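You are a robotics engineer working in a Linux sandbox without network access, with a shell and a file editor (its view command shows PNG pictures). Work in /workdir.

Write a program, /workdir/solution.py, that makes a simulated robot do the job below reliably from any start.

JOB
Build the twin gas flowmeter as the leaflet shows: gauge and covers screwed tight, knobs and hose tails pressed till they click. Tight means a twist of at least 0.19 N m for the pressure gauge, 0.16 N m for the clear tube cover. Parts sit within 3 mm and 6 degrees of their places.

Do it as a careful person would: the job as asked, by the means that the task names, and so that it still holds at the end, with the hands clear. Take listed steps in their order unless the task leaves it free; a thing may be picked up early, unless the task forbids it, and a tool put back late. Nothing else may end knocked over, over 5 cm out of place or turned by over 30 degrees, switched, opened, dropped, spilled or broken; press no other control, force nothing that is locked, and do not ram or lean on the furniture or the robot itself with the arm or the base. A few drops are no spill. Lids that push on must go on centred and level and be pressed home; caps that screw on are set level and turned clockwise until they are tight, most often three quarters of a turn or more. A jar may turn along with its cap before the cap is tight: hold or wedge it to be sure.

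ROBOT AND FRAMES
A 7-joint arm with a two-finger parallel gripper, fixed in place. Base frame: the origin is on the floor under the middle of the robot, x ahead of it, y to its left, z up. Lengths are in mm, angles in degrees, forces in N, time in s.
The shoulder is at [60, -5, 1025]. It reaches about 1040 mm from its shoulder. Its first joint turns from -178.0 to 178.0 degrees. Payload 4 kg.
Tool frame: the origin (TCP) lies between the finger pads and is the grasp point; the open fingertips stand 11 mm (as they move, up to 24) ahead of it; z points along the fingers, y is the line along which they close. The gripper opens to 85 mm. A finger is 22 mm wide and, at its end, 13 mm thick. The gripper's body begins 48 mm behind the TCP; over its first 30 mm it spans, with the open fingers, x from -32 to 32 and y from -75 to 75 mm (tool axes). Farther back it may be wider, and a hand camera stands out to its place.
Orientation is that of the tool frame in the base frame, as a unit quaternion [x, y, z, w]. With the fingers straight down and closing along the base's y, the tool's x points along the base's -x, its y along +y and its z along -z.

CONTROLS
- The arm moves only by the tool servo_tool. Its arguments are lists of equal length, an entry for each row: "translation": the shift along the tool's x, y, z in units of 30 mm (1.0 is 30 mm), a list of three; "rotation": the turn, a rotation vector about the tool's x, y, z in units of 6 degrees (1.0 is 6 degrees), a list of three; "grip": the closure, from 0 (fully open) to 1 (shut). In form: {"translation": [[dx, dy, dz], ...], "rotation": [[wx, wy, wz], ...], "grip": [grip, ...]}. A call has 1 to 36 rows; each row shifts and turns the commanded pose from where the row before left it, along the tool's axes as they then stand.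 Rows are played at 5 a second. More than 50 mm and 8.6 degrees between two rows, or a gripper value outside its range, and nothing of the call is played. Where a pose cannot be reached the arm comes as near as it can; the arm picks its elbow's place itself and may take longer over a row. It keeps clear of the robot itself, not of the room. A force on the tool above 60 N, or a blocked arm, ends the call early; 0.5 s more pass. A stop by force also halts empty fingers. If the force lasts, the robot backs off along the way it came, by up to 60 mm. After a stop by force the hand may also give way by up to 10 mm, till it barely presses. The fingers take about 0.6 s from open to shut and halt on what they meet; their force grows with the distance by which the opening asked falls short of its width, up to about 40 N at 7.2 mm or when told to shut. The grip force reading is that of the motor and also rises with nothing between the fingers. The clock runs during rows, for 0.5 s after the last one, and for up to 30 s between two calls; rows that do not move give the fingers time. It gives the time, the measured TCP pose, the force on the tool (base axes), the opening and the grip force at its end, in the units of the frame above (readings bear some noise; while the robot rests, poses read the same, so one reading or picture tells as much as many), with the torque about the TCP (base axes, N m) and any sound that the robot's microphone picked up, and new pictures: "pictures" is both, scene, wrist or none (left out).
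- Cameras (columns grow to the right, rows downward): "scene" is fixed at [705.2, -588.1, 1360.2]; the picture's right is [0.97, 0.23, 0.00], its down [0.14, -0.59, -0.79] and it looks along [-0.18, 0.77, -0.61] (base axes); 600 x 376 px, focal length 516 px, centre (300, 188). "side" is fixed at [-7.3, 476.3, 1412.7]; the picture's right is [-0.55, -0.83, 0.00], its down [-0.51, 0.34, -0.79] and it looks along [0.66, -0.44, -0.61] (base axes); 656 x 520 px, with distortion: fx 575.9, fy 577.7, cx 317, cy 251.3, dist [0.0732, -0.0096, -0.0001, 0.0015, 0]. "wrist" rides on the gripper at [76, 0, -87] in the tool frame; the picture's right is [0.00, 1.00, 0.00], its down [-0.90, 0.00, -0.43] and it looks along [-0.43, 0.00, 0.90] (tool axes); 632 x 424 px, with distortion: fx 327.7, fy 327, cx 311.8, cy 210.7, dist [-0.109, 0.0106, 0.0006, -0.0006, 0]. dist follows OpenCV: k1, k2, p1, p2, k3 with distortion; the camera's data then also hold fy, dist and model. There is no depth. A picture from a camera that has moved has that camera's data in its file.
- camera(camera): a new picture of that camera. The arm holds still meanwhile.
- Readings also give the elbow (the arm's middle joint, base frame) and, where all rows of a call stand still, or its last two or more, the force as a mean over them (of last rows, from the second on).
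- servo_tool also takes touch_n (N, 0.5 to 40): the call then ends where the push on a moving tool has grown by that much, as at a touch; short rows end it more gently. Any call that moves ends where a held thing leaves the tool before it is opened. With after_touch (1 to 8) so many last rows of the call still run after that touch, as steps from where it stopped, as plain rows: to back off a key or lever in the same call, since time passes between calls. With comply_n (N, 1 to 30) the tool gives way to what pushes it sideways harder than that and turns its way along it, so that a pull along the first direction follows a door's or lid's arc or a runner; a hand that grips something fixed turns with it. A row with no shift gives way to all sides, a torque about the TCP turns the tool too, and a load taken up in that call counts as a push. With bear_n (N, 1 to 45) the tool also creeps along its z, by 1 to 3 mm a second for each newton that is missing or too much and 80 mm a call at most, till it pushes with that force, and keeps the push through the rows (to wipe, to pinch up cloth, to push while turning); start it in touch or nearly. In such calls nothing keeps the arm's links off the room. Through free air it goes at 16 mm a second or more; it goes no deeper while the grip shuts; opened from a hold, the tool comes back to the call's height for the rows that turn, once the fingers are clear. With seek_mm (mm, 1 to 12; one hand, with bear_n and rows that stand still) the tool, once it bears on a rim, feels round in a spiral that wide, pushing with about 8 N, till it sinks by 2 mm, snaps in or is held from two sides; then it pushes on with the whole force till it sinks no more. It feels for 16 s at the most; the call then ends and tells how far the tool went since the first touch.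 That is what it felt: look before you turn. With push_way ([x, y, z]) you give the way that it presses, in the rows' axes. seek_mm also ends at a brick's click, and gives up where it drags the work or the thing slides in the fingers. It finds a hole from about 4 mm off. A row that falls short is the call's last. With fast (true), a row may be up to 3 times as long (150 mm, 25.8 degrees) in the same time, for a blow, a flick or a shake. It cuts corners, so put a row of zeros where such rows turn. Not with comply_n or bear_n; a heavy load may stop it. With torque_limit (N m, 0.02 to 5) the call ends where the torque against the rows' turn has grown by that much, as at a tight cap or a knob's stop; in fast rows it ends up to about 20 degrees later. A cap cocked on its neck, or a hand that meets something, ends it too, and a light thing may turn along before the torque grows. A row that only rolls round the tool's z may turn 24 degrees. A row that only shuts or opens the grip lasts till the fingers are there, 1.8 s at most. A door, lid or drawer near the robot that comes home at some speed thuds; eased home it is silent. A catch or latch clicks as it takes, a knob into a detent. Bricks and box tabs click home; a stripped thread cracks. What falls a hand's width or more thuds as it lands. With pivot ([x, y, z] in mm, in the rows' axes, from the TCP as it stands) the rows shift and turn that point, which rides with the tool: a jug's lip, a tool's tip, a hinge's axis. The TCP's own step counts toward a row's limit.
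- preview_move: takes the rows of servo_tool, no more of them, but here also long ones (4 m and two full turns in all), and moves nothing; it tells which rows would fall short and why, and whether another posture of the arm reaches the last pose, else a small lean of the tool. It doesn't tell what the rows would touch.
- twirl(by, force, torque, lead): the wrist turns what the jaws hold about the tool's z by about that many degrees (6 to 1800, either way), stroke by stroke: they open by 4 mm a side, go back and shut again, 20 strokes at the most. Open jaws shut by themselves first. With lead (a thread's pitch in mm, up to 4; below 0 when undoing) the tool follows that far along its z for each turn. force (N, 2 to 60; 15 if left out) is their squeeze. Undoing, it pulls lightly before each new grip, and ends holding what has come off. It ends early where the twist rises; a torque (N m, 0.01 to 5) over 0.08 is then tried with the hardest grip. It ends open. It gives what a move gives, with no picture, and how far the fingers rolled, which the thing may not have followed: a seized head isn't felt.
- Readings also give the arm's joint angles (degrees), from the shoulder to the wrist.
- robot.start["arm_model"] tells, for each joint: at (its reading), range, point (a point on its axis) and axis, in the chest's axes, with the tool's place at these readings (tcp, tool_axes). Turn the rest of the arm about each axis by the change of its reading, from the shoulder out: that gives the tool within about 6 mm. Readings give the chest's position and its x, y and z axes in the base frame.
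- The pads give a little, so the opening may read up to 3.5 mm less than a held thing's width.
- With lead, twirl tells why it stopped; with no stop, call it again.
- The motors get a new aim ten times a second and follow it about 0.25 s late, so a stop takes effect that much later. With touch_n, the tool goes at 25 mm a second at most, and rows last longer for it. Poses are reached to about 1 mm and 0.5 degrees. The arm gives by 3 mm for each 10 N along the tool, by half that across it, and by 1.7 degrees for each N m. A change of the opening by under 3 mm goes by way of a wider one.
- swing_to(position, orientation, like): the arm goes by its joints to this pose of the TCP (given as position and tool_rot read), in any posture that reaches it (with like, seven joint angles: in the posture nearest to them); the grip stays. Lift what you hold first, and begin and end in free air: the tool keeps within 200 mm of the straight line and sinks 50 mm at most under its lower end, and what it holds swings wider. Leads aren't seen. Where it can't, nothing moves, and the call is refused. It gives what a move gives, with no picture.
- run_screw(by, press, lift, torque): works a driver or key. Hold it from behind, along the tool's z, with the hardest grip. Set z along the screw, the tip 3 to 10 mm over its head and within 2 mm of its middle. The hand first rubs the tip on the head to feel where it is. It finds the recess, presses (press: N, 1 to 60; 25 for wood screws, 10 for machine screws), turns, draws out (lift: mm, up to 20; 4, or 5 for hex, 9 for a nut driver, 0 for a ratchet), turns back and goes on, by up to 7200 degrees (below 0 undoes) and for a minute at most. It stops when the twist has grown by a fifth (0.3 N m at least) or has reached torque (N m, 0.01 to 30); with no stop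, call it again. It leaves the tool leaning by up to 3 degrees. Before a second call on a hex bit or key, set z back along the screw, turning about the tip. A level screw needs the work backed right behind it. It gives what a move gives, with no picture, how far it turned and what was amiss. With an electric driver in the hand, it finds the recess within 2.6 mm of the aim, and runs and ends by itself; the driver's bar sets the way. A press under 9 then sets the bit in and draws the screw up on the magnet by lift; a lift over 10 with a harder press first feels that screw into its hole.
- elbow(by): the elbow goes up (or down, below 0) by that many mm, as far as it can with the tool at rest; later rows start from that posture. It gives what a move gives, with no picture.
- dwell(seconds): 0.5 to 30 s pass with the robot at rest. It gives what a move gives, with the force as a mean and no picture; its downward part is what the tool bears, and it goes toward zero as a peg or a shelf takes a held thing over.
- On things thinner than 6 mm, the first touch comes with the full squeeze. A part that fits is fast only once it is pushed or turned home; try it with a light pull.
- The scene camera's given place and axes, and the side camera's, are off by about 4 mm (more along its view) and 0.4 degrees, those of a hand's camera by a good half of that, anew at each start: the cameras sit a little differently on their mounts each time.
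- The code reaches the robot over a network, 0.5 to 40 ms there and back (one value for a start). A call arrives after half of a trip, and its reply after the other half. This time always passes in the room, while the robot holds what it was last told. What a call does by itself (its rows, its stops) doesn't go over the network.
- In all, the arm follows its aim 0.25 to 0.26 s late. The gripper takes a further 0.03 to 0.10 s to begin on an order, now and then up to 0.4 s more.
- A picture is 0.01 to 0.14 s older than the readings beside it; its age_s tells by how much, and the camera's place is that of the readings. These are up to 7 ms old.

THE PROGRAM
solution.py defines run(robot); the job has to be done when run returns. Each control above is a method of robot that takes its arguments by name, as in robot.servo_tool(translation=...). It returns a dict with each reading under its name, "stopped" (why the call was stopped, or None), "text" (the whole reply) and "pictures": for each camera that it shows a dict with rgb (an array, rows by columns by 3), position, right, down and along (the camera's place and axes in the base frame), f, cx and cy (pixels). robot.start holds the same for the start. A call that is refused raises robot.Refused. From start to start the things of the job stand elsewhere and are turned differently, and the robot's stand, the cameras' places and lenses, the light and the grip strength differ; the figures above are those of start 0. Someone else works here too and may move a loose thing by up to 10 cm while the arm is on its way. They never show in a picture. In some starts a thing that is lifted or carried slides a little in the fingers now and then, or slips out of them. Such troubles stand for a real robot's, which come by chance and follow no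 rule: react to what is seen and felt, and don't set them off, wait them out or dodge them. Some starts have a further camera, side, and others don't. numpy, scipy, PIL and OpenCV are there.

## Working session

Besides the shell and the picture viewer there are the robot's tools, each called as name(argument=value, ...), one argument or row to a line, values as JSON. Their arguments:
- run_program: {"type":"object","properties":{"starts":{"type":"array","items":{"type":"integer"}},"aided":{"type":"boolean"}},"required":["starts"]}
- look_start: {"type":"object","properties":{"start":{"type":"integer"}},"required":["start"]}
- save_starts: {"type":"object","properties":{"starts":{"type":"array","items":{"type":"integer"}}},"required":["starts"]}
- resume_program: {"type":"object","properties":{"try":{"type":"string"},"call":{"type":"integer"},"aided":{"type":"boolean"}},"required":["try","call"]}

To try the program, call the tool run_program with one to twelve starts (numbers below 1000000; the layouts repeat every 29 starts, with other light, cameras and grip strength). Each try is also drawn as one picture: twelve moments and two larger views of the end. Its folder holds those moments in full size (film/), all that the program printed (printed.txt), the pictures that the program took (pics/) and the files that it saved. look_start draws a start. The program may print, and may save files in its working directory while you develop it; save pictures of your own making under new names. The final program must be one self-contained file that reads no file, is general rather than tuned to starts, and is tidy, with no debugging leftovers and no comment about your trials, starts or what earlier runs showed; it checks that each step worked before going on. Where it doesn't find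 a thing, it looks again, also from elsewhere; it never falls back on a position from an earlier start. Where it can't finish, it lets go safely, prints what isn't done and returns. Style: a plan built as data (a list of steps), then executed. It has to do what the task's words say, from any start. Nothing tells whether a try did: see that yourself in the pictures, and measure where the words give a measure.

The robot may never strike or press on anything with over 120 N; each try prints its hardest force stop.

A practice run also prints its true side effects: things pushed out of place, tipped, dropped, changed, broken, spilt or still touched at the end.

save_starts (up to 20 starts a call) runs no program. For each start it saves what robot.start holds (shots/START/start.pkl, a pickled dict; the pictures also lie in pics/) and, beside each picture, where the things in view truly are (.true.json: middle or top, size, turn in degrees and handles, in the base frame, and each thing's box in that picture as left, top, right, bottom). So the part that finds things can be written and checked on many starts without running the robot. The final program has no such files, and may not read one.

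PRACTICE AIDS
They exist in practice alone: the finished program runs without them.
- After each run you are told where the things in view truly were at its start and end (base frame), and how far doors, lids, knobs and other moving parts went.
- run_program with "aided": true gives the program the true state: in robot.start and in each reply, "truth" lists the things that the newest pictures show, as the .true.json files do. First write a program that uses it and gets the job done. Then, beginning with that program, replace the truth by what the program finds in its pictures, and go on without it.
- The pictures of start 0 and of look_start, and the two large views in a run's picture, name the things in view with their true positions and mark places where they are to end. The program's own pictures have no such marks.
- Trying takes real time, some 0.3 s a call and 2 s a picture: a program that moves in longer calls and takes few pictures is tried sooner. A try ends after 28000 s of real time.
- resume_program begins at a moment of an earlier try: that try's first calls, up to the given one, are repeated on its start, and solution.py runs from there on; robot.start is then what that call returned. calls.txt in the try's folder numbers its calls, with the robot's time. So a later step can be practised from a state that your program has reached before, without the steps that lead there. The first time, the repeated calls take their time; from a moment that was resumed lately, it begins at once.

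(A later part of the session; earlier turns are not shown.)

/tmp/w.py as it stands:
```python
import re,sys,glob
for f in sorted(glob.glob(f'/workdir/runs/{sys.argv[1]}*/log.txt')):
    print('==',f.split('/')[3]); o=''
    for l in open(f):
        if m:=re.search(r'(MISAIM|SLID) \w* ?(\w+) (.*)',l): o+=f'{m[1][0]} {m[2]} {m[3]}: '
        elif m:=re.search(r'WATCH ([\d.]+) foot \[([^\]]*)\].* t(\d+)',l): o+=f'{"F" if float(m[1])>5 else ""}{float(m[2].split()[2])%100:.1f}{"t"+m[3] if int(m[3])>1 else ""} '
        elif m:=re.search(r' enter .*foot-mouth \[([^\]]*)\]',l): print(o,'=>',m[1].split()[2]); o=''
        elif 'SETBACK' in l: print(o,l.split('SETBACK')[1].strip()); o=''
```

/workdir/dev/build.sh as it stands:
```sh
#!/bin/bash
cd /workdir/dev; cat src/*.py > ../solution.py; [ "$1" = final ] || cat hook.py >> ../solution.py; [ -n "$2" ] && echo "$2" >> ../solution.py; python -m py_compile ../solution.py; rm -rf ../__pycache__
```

run_program(
  starts=[17,25,9],
  aided=true,
)

```text
start 17: the program ran to its end; ended at 1251 s after 711 calls; force stops 0; side effects: none; picture: runs/036_start17/film.png
truly, at the start (base frame, mm): gas block middle [719.0, 77.0, 768.0], turned -178.0 degrees; rubber seal cup middle [409.0, 390.0, 769.0], turned 75.0 degrees; scale tube middle [445.0, 481.0, 784.0], turned -45.0 degrees; red float middle [354.0, 243.0, 749.0], turned 139.0 degrees; white tube stopper middle [602.0, 342.0, 750.0], turned 130.0 degrees; rubber seal cup middle [415.0, 545.0, 769.0], turned 43.0 degrees; scale tube middle [490.0, 436.0, 784.0], turned -45.0 degrees; red float middle [585.0, 251.0, 749.0], turned 176.0 degrees; white tube stopper middle [657.0, 270.0, 750.0], turned 155.0 degrees; pressure gauge middle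 [335.0, 326.0, 776.0], turned -45.0 degrees; clear tube cover middle [378.0, 504.0, 811.0], turned 126.0 degrees; green valve knob middle [361.0, 436.0, 769.0], turned -18.0 degrees; brass hose tail middle [168.0, 321.0, 760.0], turned 151.0 degrees; clear tube cover middle [490.0, 371.0, 811.0], turned -39.0 degrees; green valve knob middle [317.0, 400.0, 769.0], turned -138.0 degrees; brass hose tail middle [427.0, 128.0, 760.0], turned -28.0 degrees
truly, at the end (base frame, mm): gas block middle [719.0, 77.0, 768.0], turned -178.0 degrees; rubber seal cup middle [657.0, 61.0, 788.0], turned 60.0 degrees; scale tube middle [656.0, 61.0, 823.0], turned -61.0 degrees; red float middle [656.0, 61.0, 812.0], turned 119.0 degrees; white tube stopper middle [657.0, 61.0, 865.0], turned 106.0 degrees; rubber seal cup middle [781.0, 66.0, 788.0], turned -161.0 degrees; scale tube middle [781.0, 66.0, 823.0], turned 13.0 degrees; red float middle [781.0, 67.0, 812.0], turned -158.0 degrees; white tube stopper middle [781.0, 66.0, 865.0], turned 151.0 degrees; pressure gauge middle [335.0, 326.0, 776.0], turned -45.0 degrees; clear tube cover middle [378.0, 504.0, 811.0], turned 126.0 degrees; green valve knob middle [743.0, 110.0, 794.0], turned -65.0 degrees; brass hose tail middle [788.0, 111.0, 802.0], turned -166.0 degrees; clear tube cover middle [490.0, 371.0, 811.0], turned -39.0 degrees; green valve knob middle [693.0, 108.0, 794.0], turned -156.0 degrees; brass hose tail middle [648.0, 106.0, 802.0], turned -36.0 degrees
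press the left valve knob till it clicks: the fingers did not close on the valve knob
press the left valve knob till it clicks: the fingers did not close on the valve knob
stand the left scale tube in its cup: the scale tube slipped out of the fingers
The flowmeter is built.

start 25: the program ran to its end; ended at 1671 s after 969 calls; force stops 0; side effects: none; picture: runs/036_start25/film.png
truly, at the start (base frame, mm): gas block middle [892.0, 50.0, 768.0], turned 170.0 degrees; rubber seal cup middle [516.0, 283.0, 769.0], turned 136.0 degrees; scale tube middle [622.0, 334.0, 784.0], turned -48.0 degrees; red float middle [515.0, 446.0, 749.0], turned 142.0 degrees; white tube stopper middle [776.0, 297.0, 750.0], turned -171.0 degrees; rubber seal cup middle [679.0, 204.0, 769.0], turned -129.0 degrees; scale tube middle [664.0, 286.0, 784.0], turned -48.0 degrees; red float middle [457.0, 371.0, 749.0], turned 62.0 degrees; white tube stopper middle [709.0, -27.0, 750.0], turned -51.0 degrees; pressure gauge middle [504.0, 185.0, 776.0], turned -48.0 degrees; clear tube cover middle [574.0, 382.0, 811.0], turned -48.0 degrees; green valve knob middle [632.0, 226.0, 769.0], turned -116.0 degrees; brass hose tail middle [435.0, 395.0, 760.0], turned 6.0 degrees; clear tube cover middle [570.0, 296.0, 811.0], turned 52.0 degrees; green valve knob middle [595.0, 145.0, 769.0], turned -103.0 degrees; brass hose tail middle [430.0, 147.0, 760.0], turned -6.0 degrees
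truly, at the end (base frame, mm): gas block middle [892.0, 50.0, 768.0], turned 170.0 degrees; rubber seal cup middle [829.0, 47.0, 788.0], turned 176.0 degrees; scale tube middle [829.0, 47.0, 823.0], turned -117.0 degrees; red float middle [952.0, 27.0, 812.0], turned 166.0 degrees; white tube stopper middle [951.0, 27.0, 865.0], turned 123.0 degrees; rubber seal cup middle [951.0, 26.0, 788.0], turned 154.0 degrees; scale tube middle [951.0, 27.0, 823.0], turned -116.0 degrees; red float middle [829.0, 47.0, 812.0], turned -52.0 degrees; white tube stopper middle [830.0, 47.0, 865.0], turned -92.0 degrees; pressure gauge middle [504.0, 185.0, 776.0], turned -48.0 degrees; clear tube cover middle [574.0, 382.0, 811.0], turned -48.0 degrees; green valve knob middle [873.0, 85.0, 794.0], turned -107.0 degrees; brass hose tail middle [966.0, 69.0, 802.0], turned -101.0 degrees; clear tube cover middle [570.0, 296.0, 811.0], turned 52.0 degrees; green valve knob middle [922.0, 77.0, 794.0], turned -173.0 degrees; brass hose tail middle [828.0, 93.0, 802.0], turned -111.0 degrees
press the left valve knob till it clicks: the valve knob slipped out of the fingers
stand the right scale tube in its cup: the scale tube slipped out of the fingers
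The flowmeter is built.

start 9: the program ran to its end; ended at 1289 s after 687 calls; force stops 0; side effects: none; picture: runs/036_start9/film.png
truly, at the start (base frame, mm): gas block middle [808.0, 169.0, 768.0], turned -116.0 degrees; rubber seal cup middle [558.0, 289.0, 769.0], turned 126.0 degrees; scale tube middle [599.0, 445.0, 784.0], turned -47.0 degrees; red float middle [711.0, 314.0, 749.0], turned -8.0 degrees; white tube stopper middle [763.0, 388.0, 750.0], turned -73.0 degrees; rubber seal cup middle [556.0, 376.0, 769.0], turned 154.0 degrees; scale tube middle [642.0, 398.0, 784.0], turned -47.0 degrees; red float middle [321.0, 300.0, 749.0], turned -123.0 degrees; white tube stopper middle [512.0, 160.0, 750.0], turned -11.0 degrees; pressure gauge middle [483.0, 295.0, 776.0], turned -47.0 degrees; clear tube cover middle [514.0, 442.0, 811.0], turned -154.0 degrees; green valve knob middle [406.0, 369.0, 769.0], turned -47.0 degrees; brass hose tail middle [330.0, 434.0, 760.0], turned -101.0 degrees; clear tube cover middle [611.0, 337.0, 811.0], turned 23.0 degrees; green valve knob middle [551.0, 212.0, 769.0], turned -47.0 degrees; brass hose tail middle [697.0, 58.0, 760.0], turned -6.0 degrees
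truly, at the end (base frame, mm): gas block middle [808.0, 169.0, 768.0], turned -116.0 degrees; rubber seal cup middle [793.0, 107.0, 788.0], turned 171.0 degrees; scale tube middle [792.0, 107.0, 823.0], turned -64.0 degrees; red float middle [847.0, 218.0, 812.0], turned 107.0 degrees; white tube stopper middle [847.0, 218.0, 865.0], turned -116.0 degrees; rubber seal cup middle [848.0, 218.0, 788.0], turned -174.0 degrees; scale tube middle [847.0, 217.0, 823.0], turned 25.0 degrees; red float middle [792.0, 107.0, 812.0], turned -55.0 degrees; white tube stopper middle [793.0, 107.0, 865.0], turned 98.0 degrees; pressure gauge middle [483.0, 295.0, 776.0], turned -47.0 degrees; clear tube cover middle [514.0, 442.0, 811.0], turned -154.0 degrees; green valve knob middle [791.0, 205.0, 794.0], turned -4.0 degrees; brass hose tail middle [811.0, 245.0, 802.0], turned -65.0 degrees; clear tube cover middle [611.0, 337.0, 811.0], turned 23.0 degrees; green valve knob middle [769.0, 160.0, 794.0], turned -102.0 degrees; brass hose tail middle [749.0, 120.0, 802.0], turned -2.0 degrees
press the right valve knob till it clicks: the fingers did not close on the valve knob
seat the right seal cup: the fingers did not close on the seal cup
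The flowmeter is built.
```

```bash
cd /workdir/dev; python /tmp/w.py 036; ./lg 033_start251 | awk '/bring gauge/{f=1} f' | sed -n '15,50p' | cut -c1-150; grep -E '^(8[0-4]) ' ../runs/033_start251/calls.txt
```

```text
== 036_start17
 the fingers did not close on the valve knob
 the fingers did not close on the valve knob
94.6 F84.6  => -11.38
94.0 F84.5  => -11.5
S tail 3.8: 85.7 F84.8  => -6.15
S tail 4.8: 94.7t2 94.2t2 87.1t2 F85.7  => -5.25
S cup 2.8: 81.9 F81.9  => -6.1
S cup 5.1: 84.2 F84.2  => -3.75
S tube 19.7:  the scale tube slipped out of the fingers
S tube 7.4: 88.5 F88.6  => -8.88
83.2 F83.2  => -14.29
S t 4.7:  => -5.76
S t 3.0:  => -6.2
S r 3.1: 58.4 F58.3  => -4.72
S r 3.7: 59.6 F59.7  => -3.31
== 036_start25
S knob 6.7:  the valve knob slipped out of the fingers
S knob 9.7: 4.0 4.6 95.8 F94.6  => -1.39
95.1 95.6 95.3 94.9 F93.0 85.0  => -11.09
S tail 4.4: 6.3t3 6.4t2 3.2 F95.6  => 4.65
S tail 9.0: 90.0 F90.0  => -1.03
S cup 1.6: 86.2  => -7.35
S cup 5.5: 93.9 93.2 84.5 F84.6  => -3.44
S tube 12.1: 10.3 1.9 F95.2t2  => -2.27
S tube 14.3: 97.5  the scale tube slipped out of the fingers
80.7  => -16.88
S t 5.4:  => -5.1
S t 5.6:  => -8.
S r 4.3: 59.2  => -3.83
S r 5.6: 60.6t3 F60.3t3 60.5t3 F60.7t4 60.4t4 F60.5t4 60.6t4 F60.6t4 60.7t4 F60.6t4 60.6t4 F60.7t4 60.6t4 F60.6t4 60.6t4 F60.6t4 60.6t4 F60.6t4 60.6t4 F60.7t4 60.7t4 F60.3t3 68.2t5 68.2t5 68.2t5 68.8t5 61.0t5 F60.9t4  => -2.06
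== 036_start9
S knob 9.9: 4.5 5.4 3.6 F94.7  => -1.31
 the fingers did not close on the valve knob
84.9 F84.9  => -11.1
S tail 7.3: 89.6 F88.4  => -2.57
S tail 4.9: 86.9 F86.0  => -4.99
S cup 4.7: 83.8 F83.8  => -4.24
 the fingers did not close on the seal cup
79.0 F79.1  => -8.9
S tube 11.0: 94.0 F93.7  => -3.82
S tube 7.6: 90.5 F90.7  => -6.77
S t 6.0: S t 3.2:  => -6.61
 => -6.7
S r 1.8: 56.6  => -6.43
S r 2.5: 57.2 F57.3t2  => -5.69
 141 #94 foot [742.8 36.1 807.3] az3 F [0.3, 0.6, -0.1] Tz -0.03 [-0.03, -0.02] gap 41.3 q [-7 6 68 -2] STOP 2
 142 #95 foot [742.8 36.1 807.3] az3 F [0.1, 1.1, 0.2] Tz -0.01 [-0.03, -0.04] gap 41.3 q [-7 6 68 -2] STOP 3
 143 #96 foot [742.8 36.1 807.3] az3 F [0.2, 0.0, -0.4] Tz -0.01 [-0.08, -0.03] gap 41.3 q [-7 6 68 -2] STOP 3
 144 #97 foot [742.8 36.1 807.3] az3 F [-0.6, 0.4, 0.5] Tz 0.01 [-0.04, 0.01] gap 41.3 q [-7 6 68 -2] STOP 3
 145 #98 foot [742.8 36.1 807.3] az3 F [-0.7, 0.0, -0.6] Tz 0.01 [-0.05, -0.04] gap 41.3 q [-7 6 68 -2] STOP 3
 146 #99 foot [742.8 36.1 807.3] az3 F [0.9, 0.1, 0.3] Tz 0.02 [0.0, -0.04] gap 41.3 q [-7 6 68 -2] STOP 3
 147 #100 foot [742.8 36.1 807.3] az3 F [-0.7, 0.8, 0.3] Tz 0.0 [-0.07, 0.01] gap 41.3 q [-7 6 68 -2] STOP 2
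 149 #101 foot [742.8 36.1 807.3] az3 F [0.2, 0.3, 0.6] Tz -0.01 [-0.04, -0.04] gap 41.3 q [-7 6 68 -2] STOP 3
 150 #102 foot [742.7 36.1 807.7] az3 F [-0.1, 0.3, -0.3] Tz 0.0 [-0.01, -0.01] gap 41.3 q [-7 6 68 -2] STOP 4
 151 #103 foot [742.7 35.9 807.4] az3 F [0.8, 0.3, 0.5] Tz 0.04 [-0.02, -0.08] gap 41.3 q [-7 6 68 -2] STOP 3
 154 #105 foot [742.4 35.7 807.6] az3 F [2.6, 1.6, 0.3] Tz 0.01 [0.04, 0.0] gap 41.3 q [-7 6 68 -2] STOP 4
 155 #106 foot [742.4 35.7 807.6] az3 F [2.4, 1.9, -1.4] Tz 0.01 [0.07, -0.02] gap 41.3 q [-7 6 68 -2] STOP 3
 156 #107 foot [742.3 35.7 807.6] az3 F [-0.4, 0.5, 0.4] Tz 0.0 [0.08, -0.06] gap 41.3 q [-7 6 68 -2] STOP 3
 157 #108 foot [742.3 35.7 807.6] az3 F [0.0, 0.5, -0.4] Tz 0.0 [0.05, -0.04] gap 41.3 q [-7 6 68 -2] STOP 3
 158 #109 foot [742.3 35.7 807.6] az3 F [0.4, -0.3, 0.2] Tz 0.0 [0.04, -0.04] gap 41.3 q [-7 6 68 -2] STOP 3
 159 #110 foot [742.3 35.7 807.6] az3 F [0.8, 1.3, -0.7] Tz -0.01 [0.04, -0.04] gap 41.3 q [-7 6 68 -2] STOP 3
 159 #110 /screw_on/start_thread SETBACK the pressure gauge does not catch its thread
 160 #111 foot [742. 35.5 807.6] az3 F [1.4, 0.7, -0.5] Tz -0.03 [0.03, -0.04] gap 41.3 q [-7 6 68 -2] STOP 3
 166 #115 empty_hand
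 180 #120 . swing tcp [611.9 -109.8 1070.3] az84 F [0.2, -0.7, -0.2] Tz 0.03 gap 85.3 q [-2 -13 95 101] 
 203 #140 take_stock => . missing ['pressure gauge'] (3s)
 213 #142 . elbow tcp [693.2 -12.6 836.6] az43 F [-0.4, -0.4, -1.1] Tz 0.0 gap 85.3 q [-11 -90 45 149] 
 230 #148 . elbow tcp [688.6 77.7 966.7] az-37 F [-0.4, 0.0, -0.3] Tz 0.01 gap 85.3 q [24 72 39 -124] 
 232 #150 inspect gauge 1 => <gauge [742. 36. 808.] s0 > (1s)
 232 #150 check_column -1
 232 #150 check_column 1
 232 #150 find_missing
 232 #150 recover (3s)
 242 #154 sight <gauge [742. 35. 808.] s0 > .. m0.66
 245 #155 tcp [746. 35.3 863.8] az3 F [-0.2, -0.2, 0.7] Tz -0.03 gap 55.2 q [-23 21 73 -8] 
 246 #156 tcp [745.7 35.4 863.3] az3 F [-0.6, 0.8, -0.3] Tz 0.0 gap 55.2 q [-23 21 71 -9] 
 248 #157 tcp [745.5 36. 844.] az3 F [0.0, 0.4, -0.2] Tz -0.01 gap 55.2 q [-22 21 69 -10] 
 249 #158 tcp [746.2 35.3 835.2] az3 F [0.9, 0.8, 0.0] Tz -0.02 gap 55.2 q [-24 23 68 -10] 
 250 #159 tcp [745.8 36.1 830.6] az3 F [-0.7, -1.3, -0.8] Tz 0.01 gap 55.2 q [-24 23 67 -11] 
 251 #160 tcp [746.2 35.6 829.4] az3 F [0.3, -0.8, -0.6] Tz 0.05 gap 55.2 q [-24 23 67 -11] 
 252 #161 tcp [746.1 35.7 829.1] az3 F [0.0, -0.1, -0.4] Tz 0.02 gap 41.3 q [-24 23 67 -11] 
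80 126.0 s servo_tool
81 127.5 s servo_tool
82 128.4 s servo_tool
83 129.5 s servo_tool
84 130.6 s servo_tool
```

```bash
cd /workdir/dev; ./build.sh final; cp ../solution.py final_v2.py; awk 'length>120' ../solution.py; python /tmp/unused.py; grep -n -i -E 'trial|debug|start [0-9]|TODO|open\(' ../solution.py; wc -l ../solution.py
```

```text
unused ['_', '__init__', '_eye']
undefined ['setback']
tray_outline {'_eye'}
leaflet_outline {'_eye'}
1931 ../solution.py
```

run_program(
  starts=[256,257,258,259,260,261,262,263,264,265],
)

```text
start 256: the program ran to its end; ended at 1631 s after 850 calls; force stops 0; side effects: none; picture: runs/037_start256/film.png
truly, at the start (base frame, mm): gas block middle [765.0, 41.0, 768.0], turned -6.0 degrees; rubber seal cup middle [568.0, 228.0, 769.0], turned 86.0 degrees; scale tube middle [530.0, 380.0, 784.0], turned -45.0 degrees; red float middle [550.0, 106.0, 749.0], turned -125.0 degrees; white tube stopper middle [320.0, 385.0, 750.0], turned -100.0 degrees; rubber seal cup middle [454.0, 183.0, 769.0], turned -45.0 degrees; scale tube middle [575.0, 335.0, 784.0], turned -45.0 degrees; red float middle [699.0, 237.0, 749.0], turned 1.0 degrees; white tube stopper middle [333.0, 168.0, 750.0], turned 130.0 degrees; pressure gauge middle [419.0, 226.0, 776.0], turned -45.0 degrees; clear tube cover middle [480.0, 427.0, 811.0], turned -45.0 degrees; green valve knob middle [463.0, 372.0, 769.0], turned 5.0 degrees; brass hose tail middle [583.0, 437.0, 760.0], turned -40.0 degrees; clear tube cover middle [522.0, 192.0, 811.0], turned -98.0 degrees; green valve knob middle [324.0, 299.0, 769.0], turned -85.0 degrees; brass hose tail middle [369.0, 437.0, 760.0], turned -4.0 degrees
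truly, at the end (base frame, mm): gas block middle [765.0, 41.0, 768.0], turned -6.0 degrees; rubber seal cup middle [829.0, 48.0, 788.0], turned -175.0 degrees; scale tube middle [704.0, 61.0, 823.0], turned -35.0 degrees; red float middle [704.0, 61.0, 812.0], turned -125.0 degrees; rubber seal cup middle [704.0, 61.0, 788.0], turned -5.0 degrees; scale tube middle [829.0, 48.0, 823.0], turned -30.0 degrees; red float middle [829.0, 49.0, 812.0], turned 29.0 degrees; white tube stopper middle [705.0, 61.0, 865.0], turned 103.0 degrees; pressure gauge middle [767.0, 55.0, 803.0], turned 21.0 degrees; clear tube cover middle [828.0, 48.0, 831.0], turned -33.0 degrees; green valve knob middle [787.0, 7.0, 794.0], turned -97.0 degrees; brass hose tail middle [831.0, 2.0, 802.0], turned -109.0 degrees; clear tube cover middle [705.0, 61.0, 831.0], turned -106.0 degrees; green valve knob middle [737.0, 13.0, 794.0], turned -112.0 degrees; brass hose tail middle [692.0, 17.0, 802.0], turned -57.0 degrees; flowmeter leaflet middle [825.0, 388.0, 873.0], turned -47.0 degrees
seat the left seal cup: the fingers did not close on the seal cup
The flowmeter is built.

start 257: the program ran to its end; ended at 1972 s after 1014 calls; force stops 0; side effects: none; picture: runs/037_start257/film.png
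truly, at the start (base frame, mm): gas block middle [892.0, 50.0, 768.0], turned 170.0 degrees; rubber seal cup middle [516.0, 283.0, 769.0], turned 136.0 degrees; scale tube middle [622.0, 334.0, 784.0], turned -48.0 degrees; red float middle [516.0, 446.0, 749.0], turned 142.0 degrees; white tube stopper middle [776.0, 297.0, 750.0], turned -171.0 degrees; rubber seal cup middle [679.0, 204.0, 769.0], turned -129.0 degrees; scale tube middle [664.0, 286.0, 784.0], turned -48.0 degrees; red float middle [457.0, 371.0, 749.0], turned 62.0 degrees; white tube stopper middle [709.0, -27.0, 750.0], turned -51.0 degrees; pressure gauge middle [504.0, 185.0, 776.0], turned -48.0 degrees; clear tube cover middle [574.0, 382.0, 811.0], turned -48.0 degrees; green valve knob middle [632.0, 226.0, 769.0], turned -116.0 degrees; brass hose tail middle [435.0, 395.0, 760.0], turned 6.0 degrees; clear tube cover middle [570.0, 295.0, 811.0], turned 52.0 degrees; green valve knob middle [595.0, 145.0, 769.0], turned -103.0 degrees; brass hose tail middle [430.0, 147.0, 760.0], turned -6.0 degrees
truly, at the end (base frame, mm): gas block middle [892.0, 50.0, 768.0], turned 170.0 degrees; rubber seal cup middle [829.0, 47.0, 788.0], turned 171.0 degrees; scale tube middle [829.0, 47.0, 823.0], turned -121.0 degrees; red float middle [950.0, 26.0, 812.0], turned 167.0 degrees; white tube stopper middle [951.0, 26.0, 865.0], turned -147.0 degrees; rubber seal cup middle [951.0, 26.0, 788.0], turned 142.0 degrees; scale tube middle [950.0, 26.0, 823.0], turned -112.0 degrees; red float middle [828.0, 47.0, 812.0], turned 117.0 degrees; white tube stopper middle [829.0, 47.0, 865.0], turned 0.0 degrees; pressure gauge middle [890.0, 36.0, 803.0], turned 26.0 degrees; clear tube cover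 middle [951.0, 26.0, 831.0], turned -146.0 degrees; green valve knob middle [922.0, 77.0, 794.0], turned -172.0 degrees; brass hose tail middle [967.0, 69.0, 802.0], turned 38.0 degrees; clear tube cover middle [829.0, 47.0, 831.0], turned 65.0 degrees; green valve knob middle [873.0, 85.0, 794.0], turned 121.0 degrees; brass hose tail middle [829.0, 93.0, 802.0], turned 81.0 degrees
The flowmeter is built.

start 258: the program ran to its end; ended at 1252 s after 700 calls; force stops 0; side effects: none; picture: runs/037_start258/film.png
truly, at the start (base frame, mm): gas block middle [693.0, 41.0, 768.0], turned 76.0 degrees; rubber seal cup middle [390.0, 427.0, 769.0], turned 139.0 degrees; scale tube middle [478.0, 429.0, 784.0], turned -41.0 degrees; red float middle [620.0, 397.0, 749.0], turned 101.0 degrees; white tube stopper middle [417.0, 130.0, 750.0], turned 127.0 degrees; rubber seal cup middle [314.0, 314.0, 769.0], turned 3.0 degrees; scale tube middle [526.0, 388.0, 784.0], turned -41.0 degrees; red float middle [587.0, 249.0, 749.0], turned 79.0 degrees; white tube stopper middle [290.0, 441.0, 750.0], turned -111.0 degrees; pressure gauge middle [380.0, 267.0, 776.0], turned -41.0 degrees; clear tube cover middle [424.0, 472.0, 811.0], turned -41.0 degrees; green valve knob middle [442.0, 262.0, 769.0], turned 122.0 degrees; brass hose tail middle [502.0, 98.0, 760.0], turned 143.0 degrees; clear tube cover middle [534.0, 312.0, 811.0], turned -105.0 degrees; green valve knob middle [442.0, 371.0, 769.0], turned 1.0 degrees; brass hose tail middle [609.0, 229.0, 760.0], turned -47.0 degrees
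truly, at the end (base frame, mm): gas block middle [693.0, 42.0, 768.0], turned 76.0 degrees; rubber seal cup middle [694.0, 105.0, 788.0], turned 96.0 degrees; scale tube middle [664.0, -16.0, 823.0], turned -44.0 degrees; red float middle [694.0, 104.0, 812.0], turned 74.0 degrees; white tube stopper middle [664.0, -16.0, 865.0], turned 105.0 degrees; rubber seal cup middle [664.0, -16.0, 788.0], turned -46.0 degrees; scale tube middle [694.0, 104.0, 823.0], turned -71.0 degrees; red float middle [664.0, -16.0, 812.0], turned 113.0 degrees; white tube stopper middle [694.0, 105.0, 865.0], turned -164.0 degrees; pressure gauge middle [680.0, 45.0, 803.0], turned -73.0 degrees; clear tube cover middle [664.0, -15.0, 831.0], turned -92.0 degrees; green valve knob middle [717.0, 10.0, 794.0], turned 48.0 degrees; brass hose tail middle [706.0, -34.0, 802.0], turned 128.0 degrees; clear tube cover middle [695.0, 105.0, 831.0], turned -124.0 degrees; green valve knob middle [729.0, 58.0, 794.0], turned -49.0 degrees; brass hose tail middle [740.0, 102.0, 802.0], turned -62.0 degrees
The flowmeter is built.

start 259: the program ran to its end; ended at 1658 s after 864 calls; force stops 0; side effects: none; picture: runs/037_start259/film.png
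truly, at the start (base frame, mm): gas block middle [738.0, 115.0, 768.0], turned -46.0 degrees; rubber seal cup middle [554.0, 212.0, 769.0], turned -53.0 degrees; scale tube middle [622.0, 413.0, 784.0], turned -45.0 degrees; red float middle [716.0, 407.0, 749.0], turned -2.0 degrees; white tube stopper middle [802.0, 324.0, 750.0], turned 94.0 degrees; rubber seal cup middle [650.0, 284.0, 769.0], turned -163.0 degrees; scale tube middle [667.0, 368.0, 784.0], turned -45.0 degrees; red float middle [724.0, 451.0, 749.0], turned 154.0 degrees; white tube stopper middle [349.0, 304.0, 750.0], turned 5.0 degrees; pressure gauge middle [513.0, 258.0, 776.0], turned -45.0 degrees; clear tube cover middle [563.0, 460.0, 811.0], turned -36.0 degrees; green valve knob middle [483.0, 335.0, 769.0], turned 58.0 degrees; brass hose tail middle [512.0, 529.0, 760.0], turned 20.0 degrees; clear tube cover middle [696.0, 318.0, 811.0], turned -7.0 degrees; green valve knob middle [560.0, 280.0, 769.0], turned 4.0 degrees; brass hose tail middle [636.0, 24.0, 760.0], turned -126.0 degrees
truly, at the end (base frame, mm): gas block middle [738.0, 115.0, 768.0], turned -46.0 degrees; rubber seal cup middle [791.0, 80.0, 788.0], turned -9.0 degrees; scale tube middle [705.0, 168.0, 823.0], turned -51.0 degrees; red float middle [704.0, 169.0, 812.0], turned -6.0 degrees; white tube stopper middle [791.0, 80.0, 865.0], turned 3.0 degrees; rubber seal cup middle [705.0, 169.0, 788.0], turned -171.0 degrees; scale tube middle [791.0, 80.0, 823.0], turned -9.0 degrees; red float middle [791.0, 81.0, 812.0], turned 130.0 degrees; white tube stopper middle [705.0, 168.0, 865.0], turned -147.0 degrees; pressure gauge middle [748.0, 124.0, 803.0], turned -57.0 degrees; clear tube cover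 middle [705.0, 169.0, 831.0], turned -59.0 degrees; green valve knob middle [698.0, 111.0, 794.0], turned 28.0 degrees; brass hose tail middle [667.0, 144.0, 802.0], turned -31.0 degrees; clear tube cover middle [791.0, 80.0, 831.0], turned -40.0 degrees; green valve knob middle [733.0, 75.0, 794.0], turned 12.0 degrees; brass hose tail middle [764.0, 43.0, 802.0], turned -109.0 degrees
stand the left scale tube in its cup: the scale tube does not sit in its place
The flowmeter is built.

start 260: the program ran to its end; ended at 1317 s after 767 calls; force stops 0; side effects: none; picture: runs/037_start260/film.png
truly, at the start (base frame, mm): gas block middle [641.0, 44.0, 768.0], turned 156.0 degrees; rubber seal cup middle [456.0, 323.0, 769.0], turned -100.0 degrees; scale tube middle [481.0, 413.0, 784.0], turned -45.0 degrees; red float middle [554.0, 419.0, 749.0], turned -96.0 degrees; white tube stopper middle [545.0, 218.0, 750.0], turned -135.0 degrees; rubber seal cup middle [406.0, 215.0, 769.0], turned -45.0 degrees; scale tube middle [526.0, 368.0, 784.0], turned -45.0 degrees; red float middle [459.0, 79.0, 749.0], turned -133.0 degrees; white tube stopper middle [695.0, 281.0, 750.0], turned 65.0 degrees; pressure gauge middle [371.0, 258.0, 776.0], turned -45.0 degrees; clear tube cover middle [424.0, 475.0, 811.0], turned -118.0 degrees; green valve knob middle [382.0, 403.0, 769.0], turned -171.0 degrees; brass hose tail middle [193.0, 333.0, 760.0], turned -170.0 degrees; clear tube cover middle [572.0, 318.0, 811.0], turned -45.0 degrees; green valve knob middle [403.0, 311.0, 769.0], turned 116.0 degrees; brass hose tail middle [656.0, 371.0, 760.0], turned 147.0 degrees
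truly, at the end (base frame, mm): gas block middle [641.0, 44.0, 768.0], turned 156.0 degrees; rubber seal cup middle [692.0, 7.0, 788.0], turned -136.0 degrees; scale tube middle [578.0, 56.0, 823.0], turned -83.0 degrees; red float middle [692.0, 8.0, 812.0], turned -142.0 degrees; white tube stopper middle [578.0, 56.0, 865.0], turned -97.0 degrees; rubber seal cup middle [578.0, 56.0, 788.0], turned -82.0 degrees; scale tube middle [692.0, 7.0, 823.0], turned -38.0 degrees; red float middle [578.0, 56.0, 812.0], turned -149.0 degrees; white tube stopper middle [692.0, 7.0, 865.0], turned 41.0 degrees; pressure gauge middle [635.0, 32.0, 803.0], turned -119.0 degrees; clear tube cover middle [579.0, 57.0, 831.0], turned -158.0 degrees; green valve knob middle [676.0, 63.0, 794.0], turned 143.0 degrees; brass hose tail middle [589.0, 101.0, 802.0], turned 132.0 degrees; clear tube cover middle [692.0, 7.0, 831.0], turned -71.0 degrees; green valve knob middle [631.0, 83.0, 794.0], turned 132.0 degrees; brass hose tail middle [718.0, 45.0, 802.0], turned 117.0 degrees
The flowmeter is built.

start 261: the program ran to its end; ended at 1279 s after 701 calls; force stops 0; side effects: none; picture: runs/037_start261/film.png
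truly, at the start (base frame, mm): gas block middle [676.0, -46.0, 768.0], turned -136.0 degrees; rubber seal cup middle [559.0, 185.0, 769.0], turned -60.0 degrees; scale tube middle [524.0, 318.0, 784.0], turned -51.0 degrees; red float middle [583.0, -3.0, 749.0], turned -136.0 degrees; white tube stopper middle [501.0, 17.0, 750.0], turned 44.0 degrees; rubber seal cup middle [456.0, 288.0, 769.0], turned 7.0 degrees; scale tube middle [565.0, 268.0, 784.0], turned -51.0 degrees; red float middle [632.0, 54.0, 749.0], turned 154.0 degrees; white tube stopper middle [767.0, 148.0, 750.0], turned 28.0 degrees; pressure gauge middle [399.0, 175.0, 776.0], turned -51.0 degrees; clear tube cover middle [496.0, 224.0, 811.0], turned -4.0 degrees; green valve knob middle [456.0, 348.0, 769.0], turned 176.0 degrees; brass hose tail middle [637.0, 136.0, 760.0], turned 123.0 degrees; clear tube cover middle [620.0, 213.0, 811.0], turned -9.0 degrees; green valve knob middle [377.0, 253.0, 769.0], turned 146.0 degrees; brass hose tail middle [811.0, 98.0, 760.0], turned -95.0 degrees
truly, at the end (base frame, mm): gas block middle [676.0, -46.0, 768.0], turned -136.0 degrees; rubber seal cup middle [730.0, -14.0, 788.0], turned -68.0 degrees; scale tube middle [640.0, -98.0, 823.0], turned -96.0 degrees; red float middle [641.0, -98.0, 812.0], turned -123.0 degrees; white tube stopper middle [641.0, -99.0, 865.0], turned 32.0 degrees; rubber seal cup middle [641.0, -99.0, 788.0], turned 22.0 degrees; scale tube middle [730.0, -14.0, 823.0], turned -65.0 degrees; red float middle [730.0, -13.0, 812.0], turned 143.0 degrees; white tube stopper middle [729.0, -13.0, 865.0], turned 15.0 degrees; pressure gauge middle [685.0, -56.0, 803.0], turned -76.0 degrees; clear tube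 cover middle [640.0, -99.0, 831.0], turned -32.0 degrees; green valve knob middle [672.0, -6.0, 794.0], turned 94.0 degrees; brass hose tail middle [603.0, -72.0, 802.0], turned 28.0 degrees; clear tube cover middle [730.0, -13.0, 831.0], turned -25.0 degrees; green valve knob middle [636.0, -41.0, 794.0], turned 102.0 degrees; brass hose tail middle [705.0, 25.0, 802.0], turned -100.0 degrees
The flowmeter is built.

start 262: the program ran to its end; ended at 1815 s after 882 calls; force stops 0; side effects: none; picture: runs/037_start262/film.png
truly, at the start (base frame, mm): gas block middle [815.0, 25.0, 768.0], turned -149.0 degrees; rubber seal cup middle [460.0, 344.0, 769.0], turned 61.0 degrees; scale tube middle [609.0, 450.0, 784.0], turned -49.0 degrees; red float middle [320.0, 311.0, 749.0], turned -161.0 degrees; white tube stopper middle [465.0, 216.0, 750.0], turned 144.0 degrees; rubber seal cup middle [473.0, 396.0, 769.0], turned -117.0 degrees; scale tube middle [652.0, 402.0, 784.0], turned -49.0 degrees; red float middle [450.0, 495.0, 749.0], turned -72.0 degrees; white tube stopper middle [649.0, 103.0, 750.0], turned -126.0 degrees; pressure gauge middle [490.0, 302.0, 776.0], turned -49.0 degrees; clear tube cover middle [622.0, 328.0, 811.0], turned 142.0 degrees; green valve knob middle [415.0, 378.0, 769.0], turned -49.0 degrees; brass hose tail middle [495.0, 164.0, 760.0], turned -141.0 degrees; clear tube cover middle [540.0, 387.0, 811.0], turned 29.0 degrees; green valve knob middle [530.0, 238.0, 769.0], turned 153.0 degrees; brass hose tail middle [363.0, 456.0, 760.0], turned -143.0 degrees
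truly, at the end (base frame, mm): gas block middle [815.0, 24.0, 768.0], turned -149.0 degrees; rubber seal cup middle [768.0, -19.0, 788.0], turned 17.0 degrees; scale tube middle [768.0, -19.0, 823.0], turned -89.0 degrees; red float middle [769.0, -19.0, 812.0], turned -99.0 degrees; white tube stopper middle [769.0, -19.0, 865.0], turned -141.0 degrees; rubber seal cup middle [875.0, 44.0, 788.0], turned -89.0 degrees; scale tube middle [875.0, 44.0, 823.0], turned -19.0 degrees; red float middle [876.0, 44.0, 812.0], turned -44.0 degrees; white tube stopper middle [875.0, 44.0, 865.0], turned -73.0 degrees; pressure gauge middle [822.0, 13.0, 803.0], turned -16.0 degrees; clear tube cover middle [875.0, 45.0, 831.0], turned 177.0 degrees; green valve knob middle [820.0, 64.0, 794.0], turned 35.0 degrees; brass hose tail middle [739.0, 15.0, 802.0], turned -160.0 degrees; clear tube cover middle [769.0, -19.0, 831.0], turned -10.0 degrees; green valve knob middle [777.0, 38.0, 794.0], turned 64.0 degrees; brass hose tail middle [859.0, 88.0, 802.0], turned -133.0 degrees
The flowmeter is built.

start 263: the program ran to its end; ended at 1191 s after 694 calls; force stops 0; side effects: none; picture: runs/037_start263/film.png
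truly, at the start (base frame, mm): gas block middle [595.0, 153.0, 768.0], turned -131.0 degrees; rubber seal cup middle [404.0, 433.0, 770.0], turned 161.0 degrees; scale tube middle [538.0, 474.0, 784.0], turned -44.0 degrees; red float middle [352.0, 279.0, 749.0], turned -28.0 degrees; white tube stopper middle [267.0, 374.0, 750.0], turned -12.0 degrees; rubber seal cup middle [608.0, 324.0, 769.0], turned 52.0 degrees; scale tube middle [584.0, 429.0, 784.0], turned -44.0 degrees; red float middle [704.0, 347.0, 749.0], turned 63.0 degrees; white tube stopper middle [507.0, 575.0, 750.0], turned 106.0 degrees; pressure gauge middle [431.0, 317.0, 776.0], turned -44.0 degrees; clear tube cover middle [467.0, 478.0, 811.0], turned 14.0 degrees; green valve knob middle [562.0, 290.0, 769.0], turned 119.0 degrees; brass hose tail middle [272.0, 300.0, 760.0], turned 163.0 degrees; clear tube cover middle [631.0, 379.0, 811.0], turned -44.0 degrees; green valve knob middle [462.0, 266.0, 769.0], turned 84.0 degrees; brass hose tail middle [727.0, 107.0, 760.0], turned 155.0 degrees
truly, at the end (base frame, mm): gas block middle [595.0, 153.0, 768.0], turned -132.0 degrees; rubber seal cup middle [564.0, 97.0, 788.0], turned 115.0 degrees; scale tube middle [564.0, 97.0, 823.0], turned -77.0 degrees; red float middle [563.0, 97.0, 812.0], turned -68.0 degrees; white tube stopper middle [564.0, 97.0, 865.0], turned -63.0 degrees; rubber seal cup middle [646.0, 190.0, 788.0], turned 16.0 degrees; scale tube middle [647.0, 190.0, 823.0], turned -22.0 degrees; red float middle [646.0, 190.0, 812.0], turned -30.0 degrees; white tube stopper middle [647.0, 190.0, 865.0], turned 72.0 degrees; pressure gauge middle [605.0, 144.0, 803.0], turned -60.0 degrees; clear tube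 cover middle [564.0, 97.0, 831.0], turned -20.0 degrees; green valve knob middle [588.0, 192.0, 794.0], turned 175.0 degrees; brass hose tail middle [525.0, 121.0, 802.0], turned 123.0 degrees; clear tube cover middle [647.0, 190.0, 831.0], turned -55.0 degrees; green valve knob middle [555.0, 155.0, 794.0], turned 68.0 degrees; brass hose tail middle [618.0, 226.0, 802.0], turned 168.0 degrees
The flowmeter is built.

start 264: the program ran to its end; ended at 1651 s after 852 calls; force stops 0; side effects: none; picture: runs/037_start264/film.png
truly, at the start (base frame, mm): gas block middle [745.0, 166.0, 768.0], turned -41.0 degrees; rubber seal cup middle [519.0, 301.0, 769.0], turned 151.0 degrees; scale tube middle [552.0, 484.0, 784.0], turned -45.0 degrees; red float middle [621.0, 495.0, 749.0], turned -56.0 degrees; white tube stopper middle [429.0, 260.0, 750.0], turned -167.0 degrees; rubber seal cup middle [528.0, 365.0, 769.0], turned 54.0 degrees; scale tube middle [597.0, 438.0, 784.0], turned -45.0 degrees; red float middle [632.0, 291.0, 749.0], turned 57.0 degrees; white tube stopper middle [585.0, 175.0, 750.0], turned -126.0 degrees; pressure gauge middle [442.0, 329.0, 776.0], turned -45.0 degrees; clear tube cover middle [473.0, 482.0, 811.0], turned -83.0 degrees; green valve knob middle [397.0, 446.0, 769.0], turned 133.0 degrees; brass hose tail middle [598.0, 107.0, 760.0], turned 8.0 degrees; clear tube cover middle [615.0, 372.0, 811.0], turned 180.0 degrees; green valve knob middle [448.0, 421.0, 769.0], turned 19.0 degrees; brass hose tail middle [722.0, 373.0, 760.0], turned 161.0 degrees
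truly, at the end (base frame, mm): gas block middle [745.0, 166.0, 768.0], turned -41.0 degrees; rubber seal cup middle [801.0, 135.0, 788.0], turned -171.0 degrees; scale tube middle [707.0, 216.0, 823.0], turned -71.0 degrees; red float middle [801.0, 135.0, 812.0], turned -101.0 degrees; white tube stopper middle [707.0, 216.0, 865.0], turned 162.0 degrees; rubber seal cup middle [707.0, 216.0, 788.0], turned 34.0 degrees; scale tube middle [801.0, 135.0, 823.0], turned -13.0 degrees; red float middle [707.0, 217.0, 812.0], turned -68.0 degrees; white tube stopper middle [801.0, 135.0, 865.0], turned -74.0 degrees; pressure gauge middle [754.0, 176.0, 803.0], turned -125.0 degrees; clear tube cover middle [707.0, 217.0, 831.0], turned -109.0 degrees; green valve knob middle [705.0, 159.0, 794.0], turned 93.0 degrees; brass hose tail middle [777.0, 96.0, 802.0], turned 49.0 degrees; clear tube cover middle [800.0, 135.0, 831.0], turned 134.0 degrees; green valve knob middle [743.0, 126.0, 794.0], turned -8.0 degrees; brass hose tail middle [671.0, 188.0, 802.0], turned 149.0 degrees
The flowmeter is built.

start 265: the program ran to its end; ended at 1397 s after 782 calls; force stops 0; side effects: none; picture: runs/037_start265/film.png
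truly, at the start (base frame, mm): gas block middle [656.0, 30.0, 768.0], turned -30.0 degrees; rubber seal cup middle [455.0, 480.0, 769.0], turned -21.0 degrees; scale tube middle [516.0, 448.0, 784.0], turned -45.0 degrees; red float middle [513.0, 132.0, 749.0], turned -46.0 degrees; white tube stopper middle [366.0, 224.0, 750.0], turned 133.0 degrees; rubber seal cup middle [450.0, 250.0, 769.0], turned -121.0 degrees; scale tube middle [561.0, 403.0, 784.0], turned -45.0 degrees; red float middle [532.0, 200.0, 749.0], turned -19.0 degrees; white tube stopper middle [418.0, 202.0, 750.0], turned -38.0 degrees; pressure gauge middle [407.0, 294.0, 776.0], turned -45.0 degrees; clear tube cover middle [475.0, 332.0, 811.0], turned -6.0 degrees; green valve knob middle [341.0, 394.0, 769.0], turned 53.0 degrees; brass hose tail middle [466.0, 116.0, 760.0], turned 102.0 degrees; clear tube cover middle [572.0, 347.0, 811.0], turned 26.0 degrees; green valve knob middle [441.0, 424.0, 769.0], turned -108.0 degrees; brass hose tail middle [495.0, 575.0, 760.0], turned 160.0 degrees
truly, at the end (base frame, mm): gas block middle [657.0, 30.0, 768.0], turned -30.0 degrees; rubber seal cup middle [716.0, 11.0, 788.0], turned -63.0 degrees; scale tube middle [609.0, 73.0, 823.0], turned -81.0 degrees; red float middle [610.0, 73.0, 812.0], turned -57.0 degrees; white tube stopper middle [609.0, 73.0, 865.0], turned 104.0 degrees; rubber seal cup middle [609.0, 73.0, 788.0], turned -146.0 degrees; scale tube middle [716.0, 11.0, 823.0], turned -113.0 degrees; red float middle [717.0, 11.0, 812.0], turned 19.0 degrees; white tube stopper middle [716.0, 11.0, 865.0], turned 80.0 degrees; pressure gauge middle [663.0, 42.0, 803.0], turned -78.0 degrees; clear tube cover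 middle [610.0, 73.0, 831.0], turned -32.0 degrees; green valve knob middle [619.0, 16.0, 794.0], turned 0.0 degrees; brass hose tail middle [580.0, 38.0, 802.0], turned 90.0 degrees; clear tube cover middle [717.0, 11.0, 831.0], turned -4.0 degrees; green valve knob middle [662.0, -10.0, 794.0], turned 153.0 degrees; brass hose tail middle [701.0, -32.0, 802.0], turned 104.0 degrees
The flowmeter is built.
```

```bash
cd /workdir; ls runs/037_start256 | head; ls runs/037_start256/pics | grep wrist.png | tail -8 | tr '\n' ' '; ls runs/037_start256/film | tr '\n' ' '; echo; ls runs/037_start259/pics | grep wrist.png | sed 's/_wrist.png//' | tr '\n' ' '; head -5 runs/037_start259/calls.txt
```

```text
calls.txt
film
film.png
pics
printed.txt
solution.py
679_wrist.png 687_wrist.png 692_wrist.png 773_wrist.png 776_wrist.png 779_wrist.png 900_wrist.png 907_wrist.png 00_0s.png 01_49s.png 02_125s.png 03_179s.png 04_274s.png 05_382s.png 06_591s.png 07_816s.png 08_1007s.png 09_1183s.png 10_1467s.png 11_1631s.png 
000 008 010 012 015 017 019 022 024 027 030 034 037 041 045 051 056 060 072 079 085 090 093 099 105 112 195 202 208 234 237 240 268 275 281 307 311 314 340 345 350 375 380 384 426 431 437 462 465 475 477 479 481 483 485 487 489 491 493 498 502 505 520 523 526 554 560 565 589 596 600 605 629 634 637 664 670 675 706 713 718 797 802 806 914 922 1 1.2 s servo_tool
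2 1.9 s servo_tool
3 3.0 s servo_tool
4 3.8 s servo_tool
5 17.3 s swing_to
```

View /workdir/runs/037_start256/film.png

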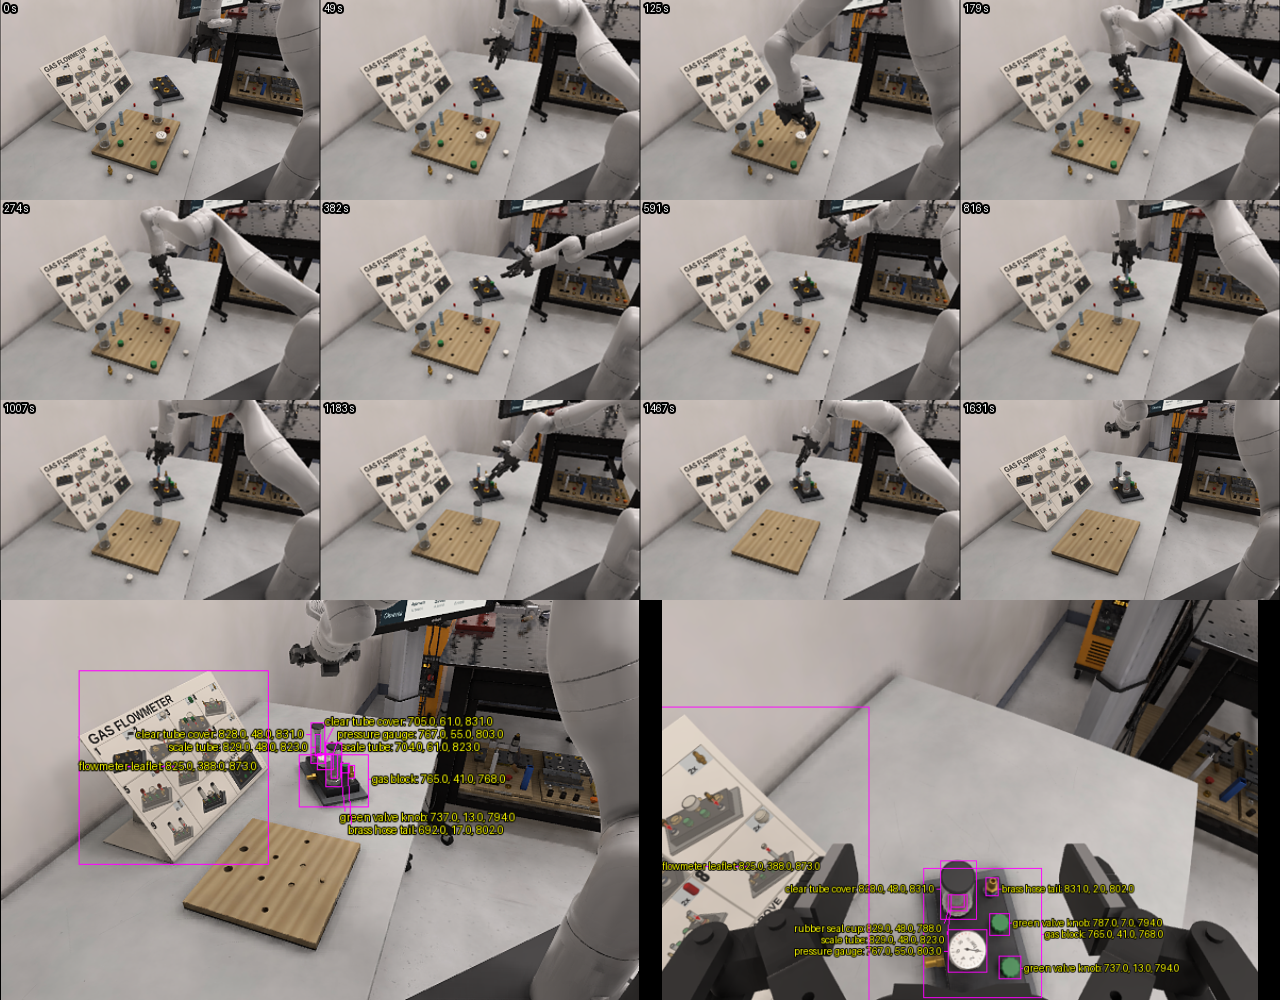

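```bash
cd /workdir; cmp solution.py dev/final_v2.py && echo same; wc -l solution.py; cat /tmp/c2.py; python /tmp/c2.py 037_start256 "[(n,(829,48,860)) for n in (679,687,692,773,776,779,900,907)]"; cat runs/037_start256/printed.txt; ls runs/037_start256
```

```text
same
1931 solution.py
import json,sys,numpy as np,cv2
run=sys.argv[1]; out=[]
for n,P in eval(sys.argv[2]):
    d=json.load(open(f'/workdir/runs/{run}/pics/{n:03d}_wrist.json')); im=cv2.imread(f'/workdir/runs/{run}/pics/{n:03d}_wrist.png')
    v=np.array(P,float)-np.array(d['position']); z=v@d['along']; x=d['cx']+d['f']*(v@d['right'])/z; y=d['cy']+d['f']*(v@d['down'])/z
    h=45*d['f']/z; k=300/(2*h)
    c=cv2.warpAffine(im,np.array([[k,0,150-k*x],[0,k,150-k*y]]),(300,300),flags=cv2.INTER_CUBIC); cv2.putText(c,str(n),(5,20),0,.6,(0,255,255),2); out.append(c)
out+=[0*out[0]]*(-len(out)%4)
cv2.imwrite('/workdir/v/a.png',np.vstack([np.hstack(out[i:i+4]) for i in range(0,len(out),4)]))
seat the left seal cup: the fingers did not close on the seal cup
The flowmeter is built.
calls.txt
film
film.png
pics
printed.txt
solution.py
```

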